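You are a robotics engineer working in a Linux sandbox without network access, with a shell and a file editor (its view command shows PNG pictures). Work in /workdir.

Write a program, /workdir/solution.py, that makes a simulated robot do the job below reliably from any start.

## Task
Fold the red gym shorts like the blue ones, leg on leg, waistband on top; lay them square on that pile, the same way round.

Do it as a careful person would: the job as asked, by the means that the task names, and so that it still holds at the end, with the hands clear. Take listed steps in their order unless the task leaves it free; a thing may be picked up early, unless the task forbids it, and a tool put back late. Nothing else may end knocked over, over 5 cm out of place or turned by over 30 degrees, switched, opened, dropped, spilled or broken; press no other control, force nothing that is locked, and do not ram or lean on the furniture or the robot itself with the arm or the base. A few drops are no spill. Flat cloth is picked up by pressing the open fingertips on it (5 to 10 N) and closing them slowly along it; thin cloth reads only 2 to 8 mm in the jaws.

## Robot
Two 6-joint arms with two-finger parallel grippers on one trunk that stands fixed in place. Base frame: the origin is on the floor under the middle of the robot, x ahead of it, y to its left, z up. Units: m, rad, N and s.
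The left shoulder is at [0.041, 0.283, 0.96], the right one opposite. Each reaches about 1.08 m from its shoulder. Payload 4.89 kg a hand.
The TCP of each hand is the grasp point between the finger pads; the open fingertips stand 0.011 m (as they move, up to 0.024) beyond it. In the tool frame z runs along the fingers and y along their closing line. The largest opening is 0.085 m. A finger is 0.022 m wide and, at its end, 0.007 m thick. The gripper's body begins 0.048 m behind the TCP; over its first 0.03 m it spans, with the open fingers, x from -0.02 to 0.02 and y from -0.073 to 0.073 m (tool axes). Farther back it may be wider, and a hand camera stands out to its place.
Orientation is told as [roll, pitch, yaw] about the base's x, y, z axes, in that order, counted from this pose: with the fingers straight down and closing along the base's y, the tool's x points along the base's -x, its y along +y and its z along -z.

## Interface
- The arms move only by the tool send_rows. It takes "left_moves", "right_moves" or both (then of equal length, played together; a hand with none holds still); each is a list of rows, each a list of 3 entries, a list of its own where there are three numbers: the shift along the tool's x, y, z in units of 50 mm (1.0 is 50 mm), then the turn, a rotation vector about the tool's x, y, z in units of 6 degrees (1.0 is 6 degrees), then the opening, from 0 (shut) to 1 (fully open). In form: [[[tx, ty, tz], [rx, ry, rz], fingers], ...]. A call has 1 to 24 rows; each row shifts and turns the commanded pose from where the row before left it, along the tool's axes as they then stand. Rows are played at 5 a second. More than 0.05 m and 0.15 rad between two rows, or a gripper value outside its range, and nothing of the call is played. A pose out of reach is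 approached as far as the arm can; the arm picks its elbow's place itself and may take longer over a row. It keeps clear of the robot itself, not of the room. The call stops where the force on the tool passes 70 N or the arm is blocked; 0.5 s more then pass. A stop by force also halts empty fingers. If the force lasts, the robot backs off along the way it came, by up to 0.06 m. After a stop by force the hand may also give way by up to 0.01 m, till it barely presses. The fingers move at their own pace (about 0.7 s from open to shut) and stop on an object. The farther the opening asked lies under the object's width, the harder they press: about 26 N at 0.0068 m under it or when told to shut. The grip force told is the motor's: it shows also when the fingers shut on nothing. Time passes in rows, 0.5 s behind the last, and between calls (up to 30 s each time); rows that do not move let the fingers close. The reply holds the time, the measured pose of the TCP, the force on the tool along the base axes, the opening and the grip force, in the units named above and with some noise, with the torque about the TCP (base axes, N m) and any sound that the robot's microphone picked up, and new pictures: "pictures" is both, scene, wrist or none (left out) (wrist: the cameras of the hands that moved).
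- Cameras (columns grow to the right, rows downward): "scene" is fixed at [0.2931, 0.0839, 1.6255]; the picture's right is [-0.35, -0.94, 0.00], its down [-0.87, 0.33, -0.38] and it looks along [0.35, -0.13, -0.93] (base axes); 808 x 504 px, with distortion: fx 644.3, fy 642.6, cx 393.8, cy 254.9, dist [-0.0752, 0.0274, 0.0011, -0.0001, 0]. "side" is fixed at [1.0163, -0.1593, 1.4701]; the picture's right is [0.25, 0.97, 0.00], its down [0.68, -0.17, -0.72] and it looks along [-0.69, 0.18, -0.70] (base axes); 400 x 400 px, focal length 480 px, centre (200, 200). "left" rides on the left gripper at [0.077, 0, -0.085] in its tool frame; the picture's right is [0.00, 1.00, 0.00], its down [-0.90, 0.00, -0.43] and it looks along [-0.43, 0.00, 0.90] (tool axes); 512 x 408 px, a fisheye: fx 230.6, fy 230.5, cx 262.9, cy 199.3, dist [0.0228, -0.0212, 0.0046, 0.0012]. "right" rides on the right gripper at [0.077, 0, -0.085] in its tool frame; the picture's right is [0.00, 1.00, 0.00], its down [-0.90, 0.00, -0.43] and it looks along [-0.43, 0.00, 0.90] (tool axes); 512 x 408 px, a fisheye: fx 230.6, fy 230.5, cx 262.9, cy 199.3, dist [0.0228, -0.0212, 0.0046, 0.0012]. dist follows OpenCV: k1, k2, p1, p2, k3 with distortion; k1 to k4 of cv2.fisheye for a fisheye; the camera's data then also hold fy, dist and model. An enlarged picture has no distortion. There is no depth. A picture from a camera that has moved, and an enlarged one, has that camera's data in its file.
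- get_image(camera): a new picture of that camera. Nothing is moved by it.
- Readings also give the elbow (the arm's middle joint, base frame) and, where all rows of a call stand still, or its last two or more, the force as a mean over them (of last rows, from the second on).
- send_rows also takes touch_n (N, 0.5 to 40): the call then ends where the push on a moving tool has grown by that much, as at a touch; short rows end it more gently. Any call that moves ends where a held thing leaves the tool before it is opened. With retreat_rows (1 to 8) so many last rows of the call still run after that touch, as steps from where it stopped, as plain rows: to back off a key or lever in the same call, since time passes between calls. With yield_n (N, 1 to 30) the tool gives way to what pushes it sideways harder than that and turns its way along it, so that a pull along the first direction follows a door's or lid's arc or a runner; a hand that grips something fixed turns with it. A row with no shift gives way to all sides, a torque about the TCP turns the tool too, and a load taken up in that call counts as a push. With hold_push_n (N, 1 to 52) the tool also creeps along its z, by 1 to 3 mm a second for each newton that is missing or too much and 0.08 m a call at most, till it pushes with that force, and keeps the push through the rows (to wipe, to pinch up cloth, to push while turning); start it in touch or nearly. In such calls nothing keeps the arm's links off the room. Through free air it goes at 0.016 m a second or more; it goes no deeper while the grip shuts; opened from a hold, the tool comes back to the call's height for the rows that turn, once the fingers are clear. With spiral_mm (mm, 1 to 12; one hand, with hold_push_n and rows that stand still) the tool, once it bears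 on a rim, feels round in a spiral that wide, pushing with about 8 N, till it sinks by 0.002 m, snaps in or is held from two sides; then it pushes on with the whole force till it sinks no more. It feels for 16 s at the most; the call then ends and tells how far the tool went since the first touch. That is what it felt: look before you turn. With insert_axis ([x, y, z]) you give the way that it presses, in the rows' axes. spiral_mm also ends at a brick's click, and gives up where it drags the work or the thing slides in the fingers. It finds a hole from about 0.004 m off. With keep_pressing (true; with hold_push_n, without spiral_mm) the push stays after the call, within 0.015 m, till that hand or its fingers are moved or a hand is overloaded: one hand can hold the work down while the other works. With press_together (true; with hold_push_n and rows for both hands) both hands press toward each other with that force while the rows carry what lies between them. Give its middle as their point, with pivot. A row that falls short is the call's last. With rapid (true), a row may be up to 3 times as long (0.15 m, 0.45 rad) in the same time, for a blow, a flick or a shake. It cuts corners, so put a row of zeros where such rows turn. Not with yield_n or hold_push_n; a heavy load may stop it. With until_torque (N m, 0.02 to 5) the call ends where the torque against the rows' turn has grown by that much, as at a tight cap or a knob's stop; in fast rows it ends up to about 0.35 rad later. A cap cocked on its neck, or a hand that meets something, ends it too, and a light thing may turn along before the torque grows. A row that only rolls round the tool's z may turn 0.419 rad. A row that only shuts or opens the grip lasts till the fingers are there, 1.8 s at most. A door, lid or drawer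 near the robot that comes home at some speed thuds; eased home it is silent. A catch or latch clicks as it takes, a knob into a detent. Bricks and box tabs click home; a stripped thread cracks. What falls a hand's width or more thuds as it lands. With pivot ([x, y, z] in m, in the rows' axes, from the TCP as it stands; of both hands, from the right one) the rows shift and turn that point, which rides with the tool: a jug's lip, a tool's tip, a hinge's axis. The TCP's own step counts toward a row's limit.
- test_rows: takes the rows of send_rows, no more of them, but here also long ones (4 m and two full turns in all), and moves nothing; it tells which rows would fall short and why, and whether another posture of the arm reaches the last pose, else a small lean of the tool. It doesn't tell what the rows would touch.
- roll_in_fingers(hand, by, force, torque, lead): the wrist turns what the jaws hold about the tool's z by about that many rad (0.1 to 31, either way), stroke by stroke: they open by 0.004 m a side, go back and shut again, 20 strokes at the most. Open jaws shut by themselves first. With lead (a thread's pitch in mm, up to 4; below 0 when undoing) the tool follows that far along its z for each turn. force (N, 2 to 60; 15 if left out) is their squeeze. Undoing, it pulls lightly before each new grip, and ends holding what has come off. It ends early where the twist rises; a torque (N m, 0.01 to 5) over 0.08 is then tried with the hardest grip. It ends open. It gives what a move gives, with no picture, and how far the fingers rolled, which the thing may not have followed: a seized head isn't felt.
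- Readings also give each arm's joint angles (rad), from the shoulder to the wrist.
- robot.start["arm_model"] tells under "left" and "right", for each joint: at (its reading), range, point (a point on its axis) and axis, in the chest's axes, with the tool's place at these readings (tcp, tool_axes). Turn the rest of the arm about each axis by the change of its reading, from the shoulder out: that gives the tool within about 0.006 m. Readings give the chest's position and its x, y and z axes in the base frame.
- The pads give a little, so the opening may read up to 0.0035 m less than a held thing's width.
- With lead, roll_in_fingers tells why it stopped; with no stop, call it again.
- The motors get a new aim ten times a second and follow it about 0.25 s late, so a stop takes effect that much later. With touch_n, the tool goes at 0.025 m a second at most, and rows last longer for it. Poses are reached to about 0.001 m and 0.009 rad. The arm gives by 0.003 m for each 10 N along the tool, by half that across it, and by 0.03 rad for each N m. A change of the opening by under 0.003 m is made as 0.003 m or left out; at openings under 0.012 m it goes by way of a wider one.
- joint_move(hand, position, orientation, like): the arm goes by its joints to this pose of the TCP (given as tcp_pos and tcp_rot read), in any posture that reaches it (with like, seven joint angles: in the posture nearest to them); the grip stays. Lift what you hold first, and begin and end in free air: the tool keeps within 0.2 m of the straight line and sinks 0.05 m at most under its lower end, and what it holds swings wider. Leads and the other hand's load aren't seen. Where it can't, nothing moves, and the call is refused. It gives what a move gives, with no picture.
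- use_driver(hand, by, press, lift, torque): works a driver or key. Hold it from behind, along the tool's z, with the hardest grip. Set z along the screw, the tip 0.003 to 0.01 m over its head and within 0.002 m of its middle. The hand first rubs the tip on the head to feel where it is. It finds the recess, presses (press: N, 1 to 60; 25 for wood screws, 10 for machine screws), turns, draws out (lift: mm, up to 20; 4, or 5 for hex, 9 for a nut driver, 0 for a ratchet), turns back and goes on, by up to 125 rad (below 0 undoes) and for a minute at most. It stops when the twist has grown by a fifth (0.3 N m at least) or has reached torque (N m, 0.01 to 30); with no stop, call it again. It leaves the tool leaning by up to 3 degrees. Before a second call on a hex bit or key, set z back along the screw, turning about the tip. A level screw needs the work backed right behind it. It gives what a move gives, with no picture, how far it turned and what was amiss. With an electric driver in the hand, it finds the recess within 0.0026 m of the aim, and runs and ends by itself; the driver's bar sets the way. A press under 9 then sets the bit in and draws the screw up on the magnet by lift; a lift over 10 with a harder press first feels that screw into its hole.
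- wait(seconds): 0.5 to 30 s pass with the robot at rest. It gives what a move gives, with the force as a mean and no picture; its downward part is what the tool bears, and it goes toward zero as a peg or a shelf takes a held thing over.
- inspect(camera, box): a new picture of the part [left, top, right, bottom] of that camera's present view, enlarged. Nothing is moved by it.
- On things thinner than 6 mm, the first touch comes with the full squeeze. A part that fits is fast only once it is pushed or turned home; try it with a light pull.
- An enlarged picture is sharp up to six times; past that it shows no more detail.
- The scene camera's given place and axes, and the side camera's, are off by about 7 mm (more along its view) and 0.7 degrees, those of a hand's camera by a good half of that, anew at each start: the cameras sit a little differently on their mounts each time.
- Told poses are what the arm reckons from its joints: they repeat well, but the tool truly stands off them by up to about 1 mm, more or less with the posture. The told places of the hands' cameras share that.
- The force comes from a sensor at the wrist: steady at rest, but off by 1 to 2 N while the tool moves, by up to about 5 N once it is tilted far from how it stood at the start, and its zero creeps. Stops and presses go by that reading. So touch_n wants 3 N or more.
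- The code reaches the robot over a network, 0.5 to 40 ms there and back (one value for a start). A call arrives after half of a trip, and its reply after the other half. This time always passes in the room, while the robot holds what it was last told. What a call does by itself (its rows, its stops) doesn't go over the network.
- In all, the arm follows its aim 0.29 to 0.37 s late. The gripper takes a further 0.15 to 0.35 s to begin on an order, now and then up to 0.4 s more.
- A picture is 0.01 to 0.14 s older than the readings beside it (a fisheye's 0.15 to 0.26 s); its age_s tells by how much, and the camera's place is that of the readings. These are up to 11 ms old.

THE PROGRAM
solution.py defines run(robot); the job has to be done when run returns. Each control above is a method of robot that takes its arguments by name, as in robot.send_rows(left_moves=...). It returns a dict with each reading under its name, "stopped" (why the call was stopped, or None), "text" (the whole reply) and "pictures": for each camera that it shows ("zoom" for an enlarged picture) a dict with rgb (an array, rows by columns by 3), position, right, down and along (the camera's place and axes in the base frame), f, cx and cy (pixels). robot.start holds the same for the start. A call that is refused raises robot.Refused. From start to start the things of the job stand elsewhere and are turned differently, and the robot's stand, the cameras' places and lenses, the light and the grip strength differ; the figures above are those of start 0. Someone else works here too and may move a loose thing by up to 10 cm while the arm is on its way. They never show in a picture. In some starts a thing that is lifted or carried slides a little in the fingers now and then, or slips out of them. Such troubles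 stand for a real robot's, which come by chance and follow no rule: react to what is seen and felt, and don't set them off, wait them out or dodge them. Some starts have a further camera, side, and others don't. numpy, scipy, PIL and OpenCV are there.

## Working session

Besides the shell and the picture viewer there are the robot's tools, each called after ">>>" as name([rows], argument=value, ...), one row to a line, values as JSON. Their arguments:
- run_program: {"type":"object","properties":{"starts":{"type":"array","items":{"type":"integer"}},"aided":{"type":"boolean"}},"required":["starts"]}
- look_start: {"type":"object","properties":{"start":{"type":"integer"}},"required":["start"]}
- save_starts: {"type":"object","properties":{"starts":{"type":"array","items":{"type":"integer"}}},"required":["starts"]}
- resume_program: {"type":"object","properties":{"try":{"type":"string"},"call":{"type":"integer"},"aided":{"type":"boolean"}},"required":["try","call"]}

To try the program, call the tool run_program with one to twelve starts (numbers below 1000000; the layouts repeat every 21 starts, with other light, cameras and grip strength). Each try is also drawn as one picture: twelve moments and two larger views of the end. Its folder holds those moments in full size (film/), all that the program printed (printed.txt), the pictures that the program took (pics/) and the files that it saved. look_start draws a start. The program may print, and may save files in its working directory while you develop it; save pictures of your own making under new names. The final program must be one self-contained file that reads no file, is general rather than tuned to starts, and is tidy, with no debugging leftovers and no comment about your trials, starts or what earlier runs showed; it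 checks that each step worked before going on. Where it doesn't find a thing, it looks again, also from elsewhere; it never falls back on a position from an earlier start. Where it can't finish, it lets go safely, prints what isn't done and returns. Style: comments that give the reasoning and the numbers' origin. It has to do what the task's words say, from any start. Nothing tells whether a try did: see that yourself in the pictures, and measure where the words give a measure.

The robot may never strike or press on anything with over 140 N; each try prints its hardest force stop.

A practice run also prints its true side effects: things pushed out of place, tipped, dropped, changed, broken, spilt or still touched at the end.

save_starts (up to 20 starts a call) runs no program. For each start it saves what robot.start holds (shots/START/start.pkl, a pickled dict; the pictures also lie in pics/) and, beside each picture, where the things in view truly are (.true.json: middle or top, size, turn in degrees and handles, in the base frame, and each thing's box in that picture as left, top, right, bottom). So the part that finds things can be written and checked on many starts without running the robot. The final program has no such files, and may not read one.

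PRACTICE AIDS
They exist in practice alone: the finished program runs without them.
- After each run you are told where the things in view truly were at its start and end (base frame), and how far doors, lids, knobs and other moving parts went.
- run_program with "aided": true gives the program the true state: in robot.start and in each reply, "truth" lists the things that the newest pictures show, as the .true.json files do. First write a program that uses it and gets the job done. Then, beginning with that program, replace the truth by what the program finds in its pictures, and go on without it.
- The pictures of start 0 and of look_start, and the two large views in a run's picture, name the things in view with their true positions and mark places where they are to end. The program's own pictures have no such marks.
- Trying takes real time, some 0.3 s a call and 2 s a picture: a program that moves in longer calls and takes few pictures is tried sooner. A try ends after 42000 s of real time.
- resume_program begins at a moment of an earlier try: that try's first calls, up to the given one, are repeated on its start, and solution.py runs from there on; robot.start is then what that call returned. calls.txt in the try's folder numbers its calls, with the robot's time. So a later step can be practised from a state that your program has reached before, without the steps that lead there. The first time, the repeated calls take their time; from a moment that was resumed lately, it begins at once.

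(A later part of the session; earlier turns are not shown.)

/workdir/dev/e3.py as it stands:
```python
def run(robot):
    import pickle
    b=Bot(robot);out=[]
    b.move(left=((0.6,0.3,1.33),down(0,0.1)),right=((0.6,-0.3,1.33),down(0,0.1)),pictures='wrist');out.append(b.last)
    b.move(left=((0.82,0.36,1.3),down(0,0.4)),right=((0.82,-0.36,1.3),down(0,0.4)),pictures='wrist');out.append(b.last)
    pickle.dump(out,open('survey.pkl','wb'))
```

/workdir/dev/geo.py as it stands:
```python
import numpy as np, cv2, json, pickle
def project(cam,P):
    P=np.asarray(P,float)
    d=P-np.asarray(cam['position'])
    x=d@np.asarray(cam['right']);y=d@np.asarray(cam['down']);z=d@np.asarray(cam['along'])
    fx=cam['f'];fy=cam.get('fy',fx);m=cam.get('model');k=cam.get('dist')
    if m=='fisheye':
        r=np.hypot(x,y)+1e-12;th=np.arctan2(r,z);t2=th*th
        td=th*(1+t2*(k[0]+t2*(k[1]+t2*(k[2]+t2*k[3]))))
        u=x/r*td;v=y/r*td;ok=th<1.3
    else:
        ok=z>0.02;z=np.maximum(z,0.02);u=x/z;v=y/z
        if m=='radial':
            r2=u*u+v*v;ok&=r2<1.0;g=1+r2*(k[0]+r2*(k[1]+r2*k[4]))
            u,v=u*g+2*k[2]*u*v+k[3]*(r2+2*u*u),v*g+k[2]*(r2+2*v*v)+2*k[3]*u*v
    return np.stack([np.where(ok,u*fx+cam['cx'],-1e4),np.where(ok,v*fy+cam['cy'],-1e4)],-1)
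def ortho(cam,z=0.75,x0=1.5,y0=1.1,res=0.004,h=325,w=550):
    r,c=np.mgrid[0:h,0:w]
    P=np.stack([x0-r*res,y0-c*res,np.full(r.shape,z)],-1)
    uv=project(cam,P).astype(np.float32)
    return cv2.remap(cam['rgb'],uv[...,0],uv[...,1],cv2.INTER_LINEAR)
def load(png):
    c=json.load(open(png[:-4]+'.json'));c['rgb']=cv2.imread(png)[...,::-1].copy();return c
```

```bash
cd /workdir; python - <<'E'
import sys;sys.path.insert(0,'dev')
from geo import *
rows=[]
for i in (0,5,7,9,14,17,19):
    S=pickle.load(open(f'runs/007_start{i}/survey.pkl','rb'))
    print(i,[s['stopped'] for s in S],S[1]['left_tcp_pos'],[t['name'] for t in S[0]['truth']])
    ims=[]
    for s in S:
        for h in('left','right'):
            o=ortho(s['pictures'][h],res=0.006,h=216,w=400,y0=1.2)[...,::-1].copy()
            for y in(.42,-.42): cv2.circle(o,(int((1.2-y)/.006),int(1.44/.006)),int(1.03/.006),(0,255,0),1)
            cv2.putText(o,str(i),(10,30),0,1,(0,255,0),2);ims.append(o)
    rows.append(np.hstack(ims))
cv2.imwrite('pics/a.png',np.vstack(rows))
E
```

```text
0 [None, None] [0.8196, 0.361, 1.301] ['red gym shorts']
5 [None, None] [0.8197, 0.3612, 1.3011] ['red gym shorts']
7 [None, None] [0.8212, 0.3594, 1.3002] ['red gym shorts']
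9 [None, None] [0.8202, 0.3591, 1.3016] ['red gym shorts']
14 [None, None] [0.8194, 0.3605, 1.3005] ['red gym shorts']
17 [None, None] [0.8204, 0.3585, 1.301] ['red gym shorts']
19 [None, None] [0.8197, 0.3604, 1.3008] ['red gym shorts']
```

View /workdir/pics/a.png

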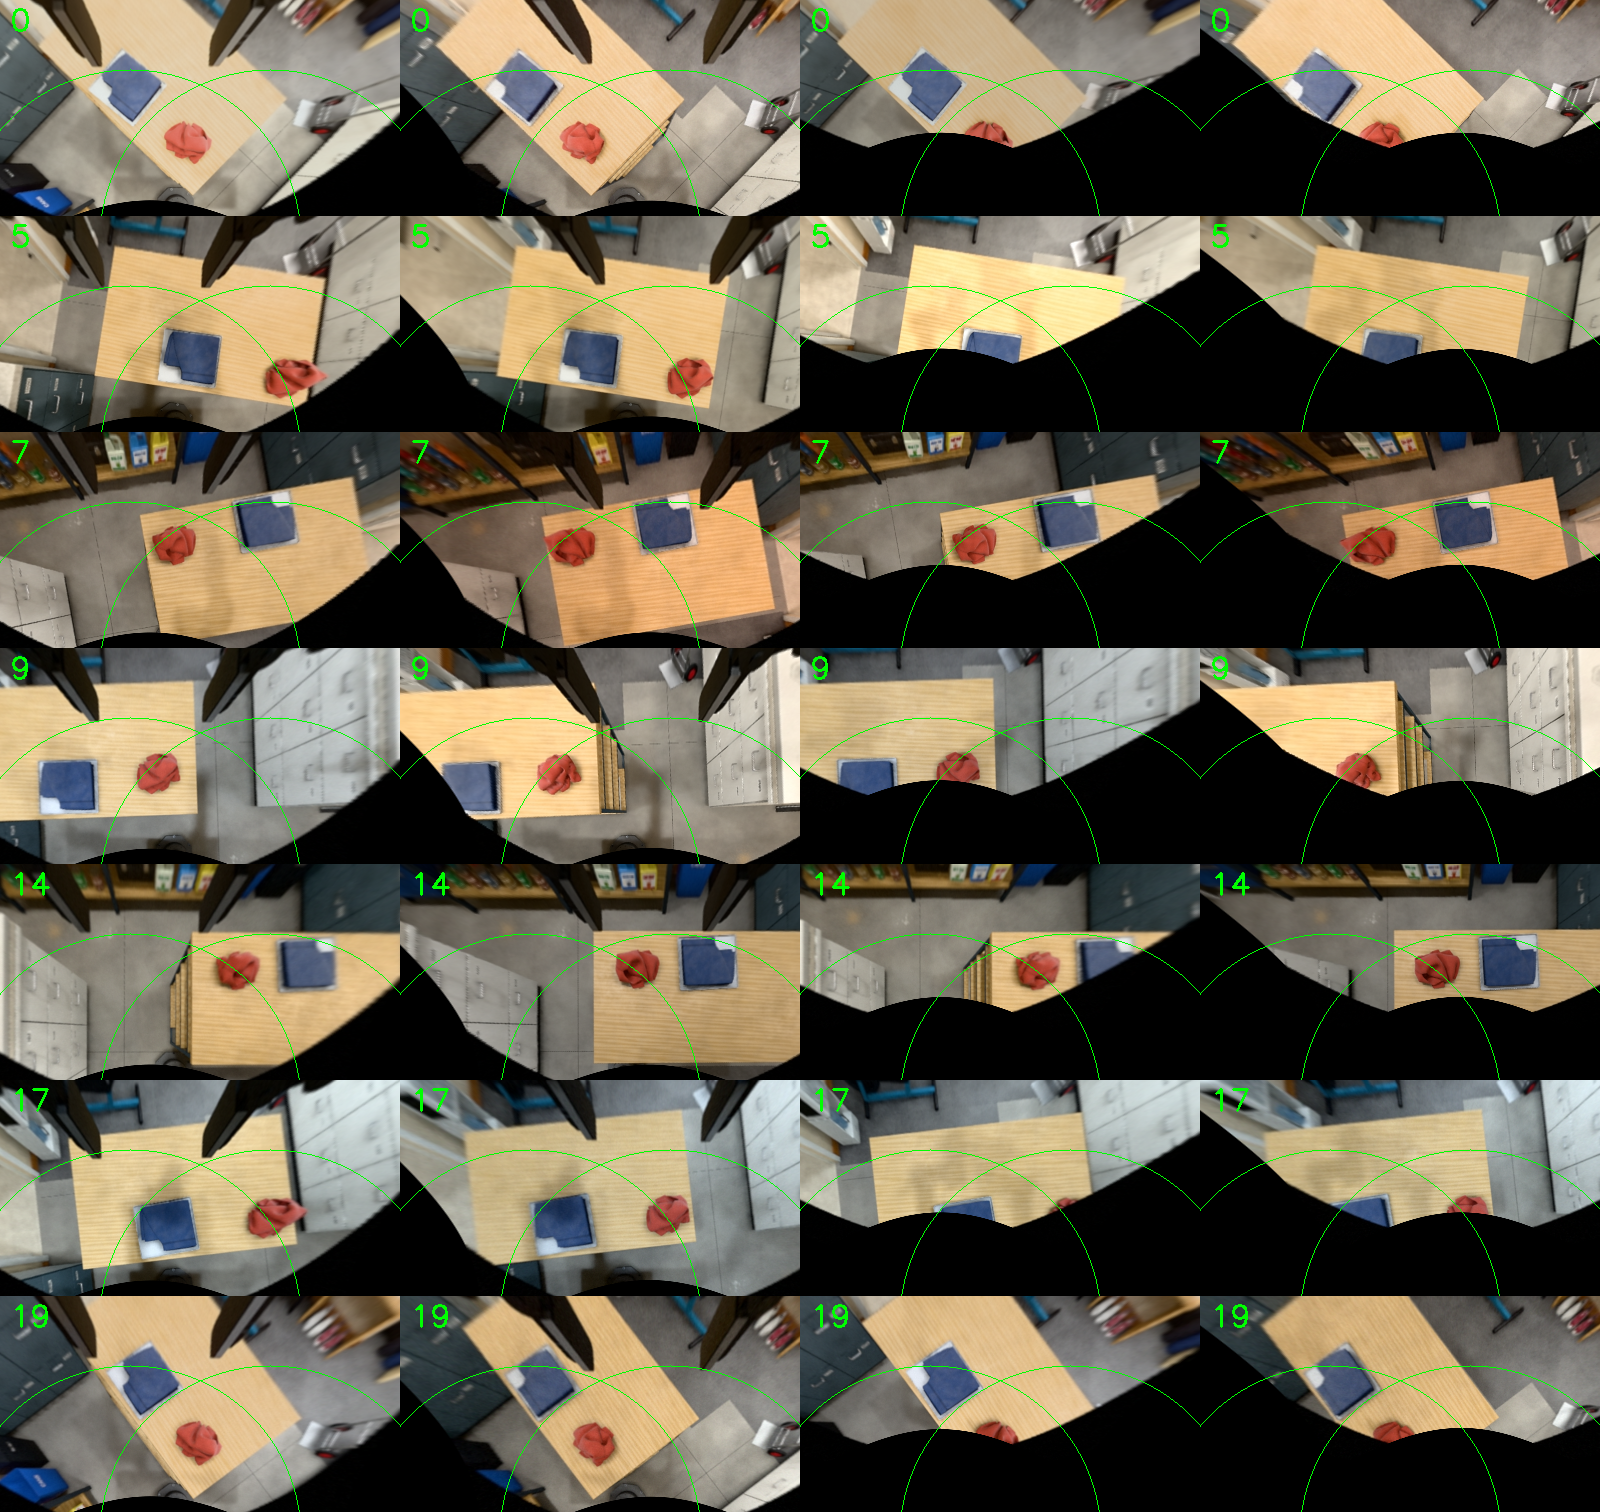

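```bash
mkdir -p /workdir/src; cd /workdir; cat > src/a_base.py <<'E'
import cv2
import numpy as np
from scipy import ndimage
from scipy.optimize import least_squares
from scipy.spatial import cKDTree
from scipy.spatial.transform import Rotation

HANDS = ("left", "right")
OTHER = {"left": "right", "right": "left"}
SIDE = {"left": 1.0, "right": -1.0}
FINGERS_DOWN = np.diag([-1.0, 1.0, -1.0])  # the tool's axes at roll = pitch = yaw = 0
FULL_OPENING = 0.085
TIP = 0.024  # the shut fingertips stand this far beyond the TCP


class Failed(Exception):
    """The job cannot be finished; the text says what is left undone."""


# ---------------------------------------------------------------- plane geometry

def unit(v):
    v = np.asarray(v, float)
    return v / np.maximum(np.linalg.norm(v, axis=-1, keepdims=True), 1e-9)


def norm(v):
    return np.linalg.norm(v, axis=-1)


def along(angle):
    return np.stack([np.cos(angle), np.sin(angle)], -1)


def angle_of(v):
    return np.arctan2(v[..., 1], v[..., 0])


def left_of(v):
    return np.stack([-v[..., 1], v[..., 0]], -1)


def wrap(angle, period=2 * np.pi):
    return (angle + period / 2) % period - period / 2


def placed(points, place):
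    """Points of a shape (n, 2) put at one or many places (..., 3: x, y, turn)."""
    points, place = np.asarray(points, float), np.asarray(place, float)
    if points.ndim > 1:
        place = place[..., None, :]
    ex = along(place[..., 2])
    return place[..., :2] + points[..., :1] * ex + points[..., 1:] * left_of(ex)


def unplaced(points, place):
    ex = along(place[2])
    return (np.asarray(points) - place[:2]) @ np.stack([ex, left_of(ex)], -1)


def resampled(polygon, step):
    """Evenly spaced points round a closed polygon."""
    ring = np.vstack([polygon, polygon[:1]])
    run = np.r_[0, np.cumsum(norm(np.diff(ring, axis=0)))]
    at = np.linspace(0, run[-1], max(int(run[-1] / step), 3), endpoint=False)
    return np.stack([np.interp(at, run, ring[:, k]) for k in (0, 1)], -1)


# ---------------------------------------------------------------- pictures

def project(camera, points):
    """Pixels of base-frame points in a hand's fisheye, and whether each is in clear view."""
    ray = points - camera["position"]
    x, y, z = (ray @ camera[axis] for axis in ("right", "down", "along"))
    radius = np.hypot(x, y) + 1e-12
    angle = np.arctan2(radius, z)
    k, a2 = camera["dist"], angle ** 2
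    scale = angle * (1 + a2 * (k[0] + a2 * (k[1] + a2 * (k[2] + a2 * k[3])))) / radius
    u, v = x * scale * camera["f"] + camera["cx"], y * scale * camera["fy"] + camera["cy"]
    rows, columns = camera["rgb"].shape[:2]
    # The lens is black past 1.08 rad. The open fingertips enter the picture at y/z = 0.18 and
    # x/z = +-0.33; between them the view is free down to the palm, at y/z = 0.7.
    clear = (angle < 1.08) & (u > 1) & (u < columns - 2) & (v > 1) & (v < rows - 2)
    clear &= (y < 0.13 * z) | ((np.abs(x) < 0.26 * z) & (y < 0.55 * z))
    return u, v, clear


class Grid:
    """Square cells on a level plane; cell [i, j] lies at corner + (i, j) * cell."""

    def __init__(self, middle, half_size, cell):
        half_size = np.broadcast_to(half_size, 2)
        self.corner, self.cell = np.asarray(middle) - half_size, cell
        self.shape = tuple(np.round(2 * half_size / cell).astype(int))

    def points(self):
        return self.corner + np.moveaxis(np.indices(self.shape), 0, -1) * self.cell

    def sample(self, values, points):
        index = np.moveaxis((np.asarray(points) - self.corner) / self.cell, -1, 0)
        found = ndimage.map_coordinates(values, index.reshape(2, -1), float, order=1, mode="nearest")
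        return found.reshape(index.shape[1:])

    def filled(self, polygon):
        mask = np.zeros(self.shape, np.uint8)
        corners = np.round((polygon - self.corner)[:, ::-1] / self.cell * 16).astype(np.int32)
        return cv2.fillPoly(mask, [corners], 1, shift=4) > 0

    def depth(self, mask):
        """Distance from the mask's edge, positive inside."""
        inside, outside = (cv2.distanceTransform(m.astype(np.uint8), cv2.DIST_L2, 5) for m in (mask, ~mask))
        return np.where(mask, inside - 0.5, 0.5 - outside) * self.cell


class TopView:
    """A picture redrawn as seen from straight above, true to scale at one height."""

    def __init__(self, camera, grid, height):
        self.grid, self.eye, self.height = grid, camera["position"], height
        u, v, self.clear = project(camera, np.dstack([grid.points(), np.full(grid.shape, height)]))
        smooth = cv2.GaussianBlur(camera["rgb"].astype(np.float32), (0, 0), 0.7)
        self.rgb = cv2.remap(smooth, u.astype(np.float32), v.astype(np.float32), cv2.INTER_LINEAR)

    def red(self):
        # (R - 2G + B) / R is about 0.5 on red cloth and 0 or less on wood and grey, in any light.
        r, g, b = np.moveaxis(self.rgb, -1, 0)
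        return self.clear & (r - 2 * g + b > 0.2 * r + 3) & (r > 1.25 * b)

    def blue(self):
        # Navy has green nearer to red than to blue, unlike the arms' pale blue caps or teal paint.
        r, g, b = np.moveaxis(self.rgb, -1, 0)
        return self.clear & (b - r > 0.17 * b + 3) & (b - g > 0.9 * (g - r)) & (b - g > 0.12 * b)

    def yellowness(self):
        r, g, b = np.moveaxis(self.rgb, -1, 0)
        return (np.minimum(r, g) - b) / (g + 10)


class Patch:
    """The largest connected piece of a mask in a top view."""

    def __init__(self, view, mask):
        self.view, self.grid = view, view.grid
        labels, count = ndimage.label(ndimage.binary_opening(mask))
        self.area = 0.0
        if count == 0:
            return
        self.mask = ndimage.binary_fill_holes(labels == 1 + np.argmax(np.bincount(labels.ravel())[1:]))
        self.points = self.grid.points()[self.mask]
        self.area = len(self.points) * self.grid.cell ** 2
        self.middle = self.points.mean(0)
        self.depth = self.grid.depth(self.mask)
        rim = cv2.findContours(self.mask.astype(np.uint8), cv2.RETR_EXTERNAL, cv2.CHAIN_APPROX_NONE)[0][0]
        self.outline = resampled(self.grid.corner + rim[:, 0, ::-1] * self.grid.cell, 0.004)
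        hidden = ~ndimage.binary_erosion(view.clear, iterations=2)
        self.whole = not (hidden & self.mask).any()

    def inside(self, points):
        return self.grid.sample(self.depth, points)

    def inward(self, point, radius=0.04):
        """The way from a point of the outline into the patch."""
        return unit(self.points[norm(self.points - point) < radius].mean(0) - point)

    def corners(self, arm=0.035, widest=2.3):
        """Jutting corners as (point, angle between the outline's two sides), sharpest first."""
        k = int(arm / 0.004)
        before, after = (np.roll(self.outline, s, 0) - self.outline for s in (k, -k))
        angle = (angle_of(before) - angle_of(after)) % (2 * np.pi)
        sharpest = (angle == ndimage.minimum_filter1d(angle, k + 1, mode="wrap")) & (angle < widest)
        return sorted(zip(self.outline[sharpest], angle[sharpest]), key=lambda corner: corner[1])


# ---------------------------------------------------------------- arms

def pose_at(xy, z, yaw, lean=(0.0, 0.0)):
    """A pose is x, y, z, yaw and a lean: the level way that the fingers slant, as long as its angle."""
    return np.array([xy[0], xy[1], z, yaw, lean[0], lean[1]], float)


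def finger_axis(lean):
    angle = norm(lean)[..., None]
    return np.concatenate([np.sinc(angle / np.pi) * lean, -np.cos(angle)], -1)


def tool_axes(pose):
    slant = np.stack([pose[..., 5], -pose[..., 4], 0 * pose[..., 4]], -1)
    spin = pose[..., 3:4] * [0, 0, 1.0]
    return (Rotation.from_rotvec(slant) * Rotation.from_rotvec(spin)).as_matrix() @ FINGERS_DOWN


class Arm:
    """Reach and shape of one arm, elbow up, from the link sizes in the robot's own model."""

    def __init__(self, hand, start):
        model = start["arm_model"][hand]
        point, across = np.array(model["point"]), np.array(model["axis"][1])
        flat = point - np.outer(point @ across, across)
        self.foot = point[0] + start["chest position"]
        self.upper, self.fore = norm(flat[3] - flat[1]), norm(flat[4] - flat[3])
        self.offset = (point[0] - point[5]) @ across
        self.knuckle, self.hand = norm(point[6] - point[5]), norm(model["tcp"] - point[6])

    def heading(self, xy):
        return angle_of(np.asarray(xy)[..., :2] - self.foot[:2])

    def _wrist(self, pose):
        fingers = finger_axis(pose[..., 4:])
        centre = pose[..., :3] - self.hand * fingers
        out = centre[..., :2] - self.foot[:2]
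        turn = angle_of(out) + np.arcsin(np.clip(self.offset / np.maximum(norm(out), 1e-6), -1, 1))
        across = np.stack([-np.sin(turn), np.cos(turn), 0 * turn], -1)
        inner = centre - self.knuckle * unit(np.cross(fingers, across))
        return inner + self.offset * across, inner, centre

    def slack(self, pose):
        """Reach to spare, 8 mm short of a straight elbow, where the joints would race."""
        return self.upper + self.fore - 0.008 - norm(self._wrist(pose)[0] - self.foot)

    def spare(self, xy, z, slant):
        """Reach to spare at many points, with the fingers slanting outward by that angle."""
        lean = slant * along(self.heading(xy))
        return self.slack(np.concatenate([xy, np.broadcast_to([z, 0.0], xy.shape), lean], -1))

    def reaching(self, poses):
        """The poses with the fingers slanted outward just as far as it takes to reach them."""
        poses = np.array(poses, float)
        out = along(self.heading(poses))
        for _ in range(110):
            short = (self.slack(poses) < 0) & (norm(poses[..., 4:]) < 1.1)
            if not short.any():
                break
            poses[..., 4:] += 0.01 * out * short[..., None]
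        return poses

    def bones(self, pose):
        """Points along the arm from the elbow to the fingers."""
        wrist, inner, centre = self._wrist(pose)
        span = np.minimum(norm(wrist - self.foot), self.upper + self.fore - 1e-4)[..., None]
        line = unit(wrist - self.foot)
        ahead = (self.upper ** 2 - self.fore ** 2 + span ** 2) / (2 * span)
        up = unit([0, 0, 1.0] - line * line[..., 2:])
        elbow = self.foot + ahead * line + np.sqrt(np.maximum(self.upper ** 2 - ahead ** 2, 0)) * up
        links = ((elbow, wrist, 6), (inner, centre, 2), (centre, pose[..., :3], 4))
        return np.concatenate([np.linspace(a, b, n, axis=-2) for a, b, n in links], -2)


class Body:
    """Moves the two hands through poses in the base frame and keeps the latest readings."""

    def __init__(self, robot):
        self.robot, self.reading = robot, robot.start
        self.arm = {hand: Arm(hand, robot.start) for hand in HANDS}
        self.opening = {hand: FULL_OPENING for hand in HANDS}

    def axes(self, hand):
        return Rotation.from_euler("xyz", self.reading[hand + "_tcp_rot"]).as_matrix() @ FINGERS_DOWN

    def pose(self, hand):
        position, axes = self.reading[hand + "_tcp_pos"], self.axes(hand)
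        pose = pose_at(position, position[2], 0.0, unit(axes[:2, 2]) * np.arccos(min(-axes[2, 2], 1.0)))
        spin = FINGERS_DOWN @ tool_axes(pose).T @ axes @ FINGERS_DOWN
        pose[3] = self.wound(hand, position, angle_of(spin[:2, 0]))
        return pose

    def wound(self, hand, xy, yaw, period=2 * np.pi):
        """That yaw as the wrist reaches it; with a period of pi, the nearer of the jaws' two ways."""
        heading = self.arm[hand].heading(xy)
        return heading + wrap(yaw - heading, period)

    def width(self, hand):
        return self.reading[hand + "_grip_width"]

    def holds(self, hand):
        """One layer of the cloth reads 1.7 mm in the shut jaws, and empty jaws read 0."""
        return self.opening[hand] == 0 and self.width(hand) > 0.0007

    def gap(self, left, right):
        """Least distance between the two arms' centre lines."""
        a, b = self.arm["left"].bones(left), self.arm["right"].bones(right)
        return norm(a[..., :, None, :] - b[..., None, :, :]).min((-1, -2))

    def send(self, rows, **options):
        self.reading = self.robot.send_rows(**{hand + "_moves": r for hand, r in rows.items()}, **options)
        return self.reading["stopped"]

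    def still(self, hand, count):
        return [[[0.0] * 3, [0.0] * 3, self.opening[hand] / FULL_OPENING]] * count

    def grip(self, hands, opening):
        self.opening.update({hand: opening for hand in hands})
        self.send({hand: self.still(hand, 1) for hand in hands})

    def trace(self, ways):
        """Close-set, reachable poses from where the hands are through their waypoints."""
        paths = {}
        for hand, way in ways.items():
            stops = np.vstack([self.pose(hand), way])
            legs = [np.linspace(a, b, 40, endpoint=False) for a, b in zip(stops, stops[1:])]
            paths[hand] = self.arm[hand].reaching(np.vstack(legs + [stops[-1:]]))
            paths[hand][0] = stops[0]
        return paths

    def move(self, ways, speed=0.22, settle=0, **options):
        """Take the hands together through their waypoints at about that speed (m/s), easing in
        and out. Returns why the move was stopped, or None."""
        rapid = speed > 0.24  # plain rows: 0.05 m and 0.15 rad each, five a second
        paths = self.trace(ways)
        effort = 1e-6
        for path in paths.values():
            step = np.diff(path, axis=0)
            effort = np.maximum(effort, norm(step[:, :3]) / (speed / 5))
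            effort = np.maximum(effort, (np.abs(step[:, 3]) + norm(step[:, 4:])) / (0.3 if rapid else 0.135))
        run = np.r_[0, np.cumsum(effort)]
        shares = np.r_[0.5, np.ones(max(int(np.ceil(run[-1] - 1.3)), 0)), 0.6, 0.2]
        at = np.cumsum(shares) / shares.sum() * run[-1]
        rows = {}
        for hand, path in paths.items():
            poses = np.vstack([path[0], np.stack([np.interp(at, run, column) for column in path.T], -1)])
            axes = tool_axes(poses)
            back = axes[:-1].transpose(0, 2, 1)
            shifts = (back @ np.diff(poses[:, :3], axis=0)[..., None])[..., 0] / 0.05
            turns = Rotation.from_matrix(back @ axes[1:]).as_rotvec(degrees=True) / 6
            fingers = self.opening[hand] / FULL_OPENING
            rows[hand] = [[s.tolist(), t.tolist(), fingers] for s, t in zip(shifts, turns)]
            rows[hand] += self.still(hand, settle)
        if rapid:
            options["rapid"] = True
        for first in range(0, len(at) + settle, 24):
            stopped = self.send({hand: r[first:first + 24] for hand, r in rows.items()}, **options)
            if stopped:
                return stopped
        return None
E
cat > dev/t1.py <<'E'
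import pickle,sys,time
exec(open('/workdir/src/a_base.py').read())
s=pickle.load(open('/workdir/shots/0/start.pkl','rb'))
class R: start=s
b=Body(R)
for h in HANDS:
    a=b.arm[h];print(vars(a));print(b.pose(h),a.bones(b.pose(h))[[0,5,6,7,-1]],s[h+'_elbow'])
print(b.arm['left'].slack(pose_at((0.6408,0.0498),1.2995,0)))
S=pickle.load(open('/workdir/runs/007_start0/survey.pkl','rb'))
b.reading=S[1];print(b.pose('left'),b.arm['left'].bones(b.pose('left'))[0],S[1]['left_elbow'])
print(b.arm['left'].reaching(pose_at((0.62,0.0),1.5,0)))
ims=[]
for i in [0, 1, 2, 5, 7, 8, 9, 11, 14, 17, 19, 20]:
    S=pickle.load(open(f'/workdir/runs/007_start{i}/survey.pkl','rb'))
    g=Grid((0.8,0),(0.65,1.2),0.008);rays=[]
    for h in HANDS:
        v=TopView(S[0]['pictures'][h],g,0.75)
        p=Patch(v,v.red());q=Patch(v,v.blue())
        ring=(p.depth<-0.02)&(p.depth>-0.08)&v.clear
        y=v.yellowness();ref=np.percentile(y[ring],60)
        im=v.rgb.astype(np.uint8)//2
        im[(y>0.62*ref)&v.clear]=(200,200,0);im[v.red()]=(255,0,0);im[v.blue()]=(0,0,255);im[~v.clear]//=3
        ims.append(im[::-1,::-1,::-1])
        rays.append((v.eye,np.r_[p.middle,0.75]-v.eye))
        o=p.outline;ar=0.5*np.sum(o[:,0]*np.roll(o[:,1],-1)-o[:,1]*np.roll(o[:,0],-1))
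    t=np.linalg.lstsq(np.stack([rays[0][1],-rays[1][1]],1),rays[1][0]-rays[0][0],rcond=None)[0]
    print(i,ref.round(2),(rays[0][0]+t[0]*rays[0][1]).round(3),round(ar,3),round(q.area,3))
cv2.imwrite('/workdir/pics/a.png',np.vstack([np.hstack(ims[k:k+4]) for k in range(0,24,4)]))
E
python dev/t1.py
```

```text
{'foot': array([0.0601, 0.4201, 0.9599]), 'upper': np.float64(0.4250362634050063), 'fore': np.float64(0.39199118581259107), 'offset': np.float64(0.13404029999999997), 'knuckle': np.float64(0.14139108882811532), 'hand': np.float64(0.14200000000000002)}
[5.15000000e-01 2.20900000e-01 1.02200000e+00 1.66533454e-16
 0.00000000e+00 0.00000000e+00] [[0.0728264  0.41831383 1.38474194]
 [0.39361144 0.37329114 1.164     ]
 [0.37498127 0.24055185 1.164     ]
 [0.515      0.2209     1.164     ]
 [0.515      0.2209     1.022     ]] [0.0649, 0.412, 1.3852]
{'foot': array([ 0.0601, -0.4199,  0.9599]), 'upper': np.float64(0.42502599511494266), 'fore': np.float64(0.3920586905970348), 'offset': np.float64(-0.13394705999999998), 'knuckle': np.float64(0.14134450820601413), 'hand': np.float64(0.14210003518648404)}
[ 0.5602 -0.2359  1.1107  0.      0.      0.    ] [[ 0.06535947 -0.41938046  1.38489313]
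 [ 0.4327076  -0.38309298  1.25280004]
 [ 0.4195401  -0.2497947   1.25280004]
 [ 0.5602     -0.2359      1.25280004]
 [ 0.5602     -0.2359      1.1107    ]] [0.084, -0.4111, 1.3839]
0.08981657402654453
[ 8.19600000e-01  3.61000000e-01  1.30100000e+00 -6.09692340e-04
  4.00998771e-01 -3.08193462e-03] [0.23151888 0.43863958 1.34839411] [0.2601, 0.4359, 1.335]
[ 0.62        0.          1.5         0.          0.26396039 -0.1980528 ]
0 0.23 [0.647 0.087 0.78 ] 0.042 0.054
1 0.3 [ 0.833 -0.388  0.782] 0.045 0.077
2 0.23 [0.787 0.238 0.75 ] 0.042 0.067
5 0.29 [ 0.534 -0.528  0.763] 0.044 0.078
7 0.34 [0.816 0.158 0.777] 0.049 0.072
8 0.27 [0.618 0.118 0.767] 0.042 0.081
9 0.28 [0.751 0.256 0.755] 0.041 0.062
11 0.29 [0.656 0.015 0.78 ] 0.043 0.07
14 0.26 [ 0.866 -0.221  0.754] 0.043 0.075
17 0.22 [ 0.673 -0.395  0.792] 0.043 0.088
19 0.28 [0.624 0.025 0.773] 0.041 0.056
20 0.26 [ 0.754 -0.341  0.764] 0.044 0.083
```

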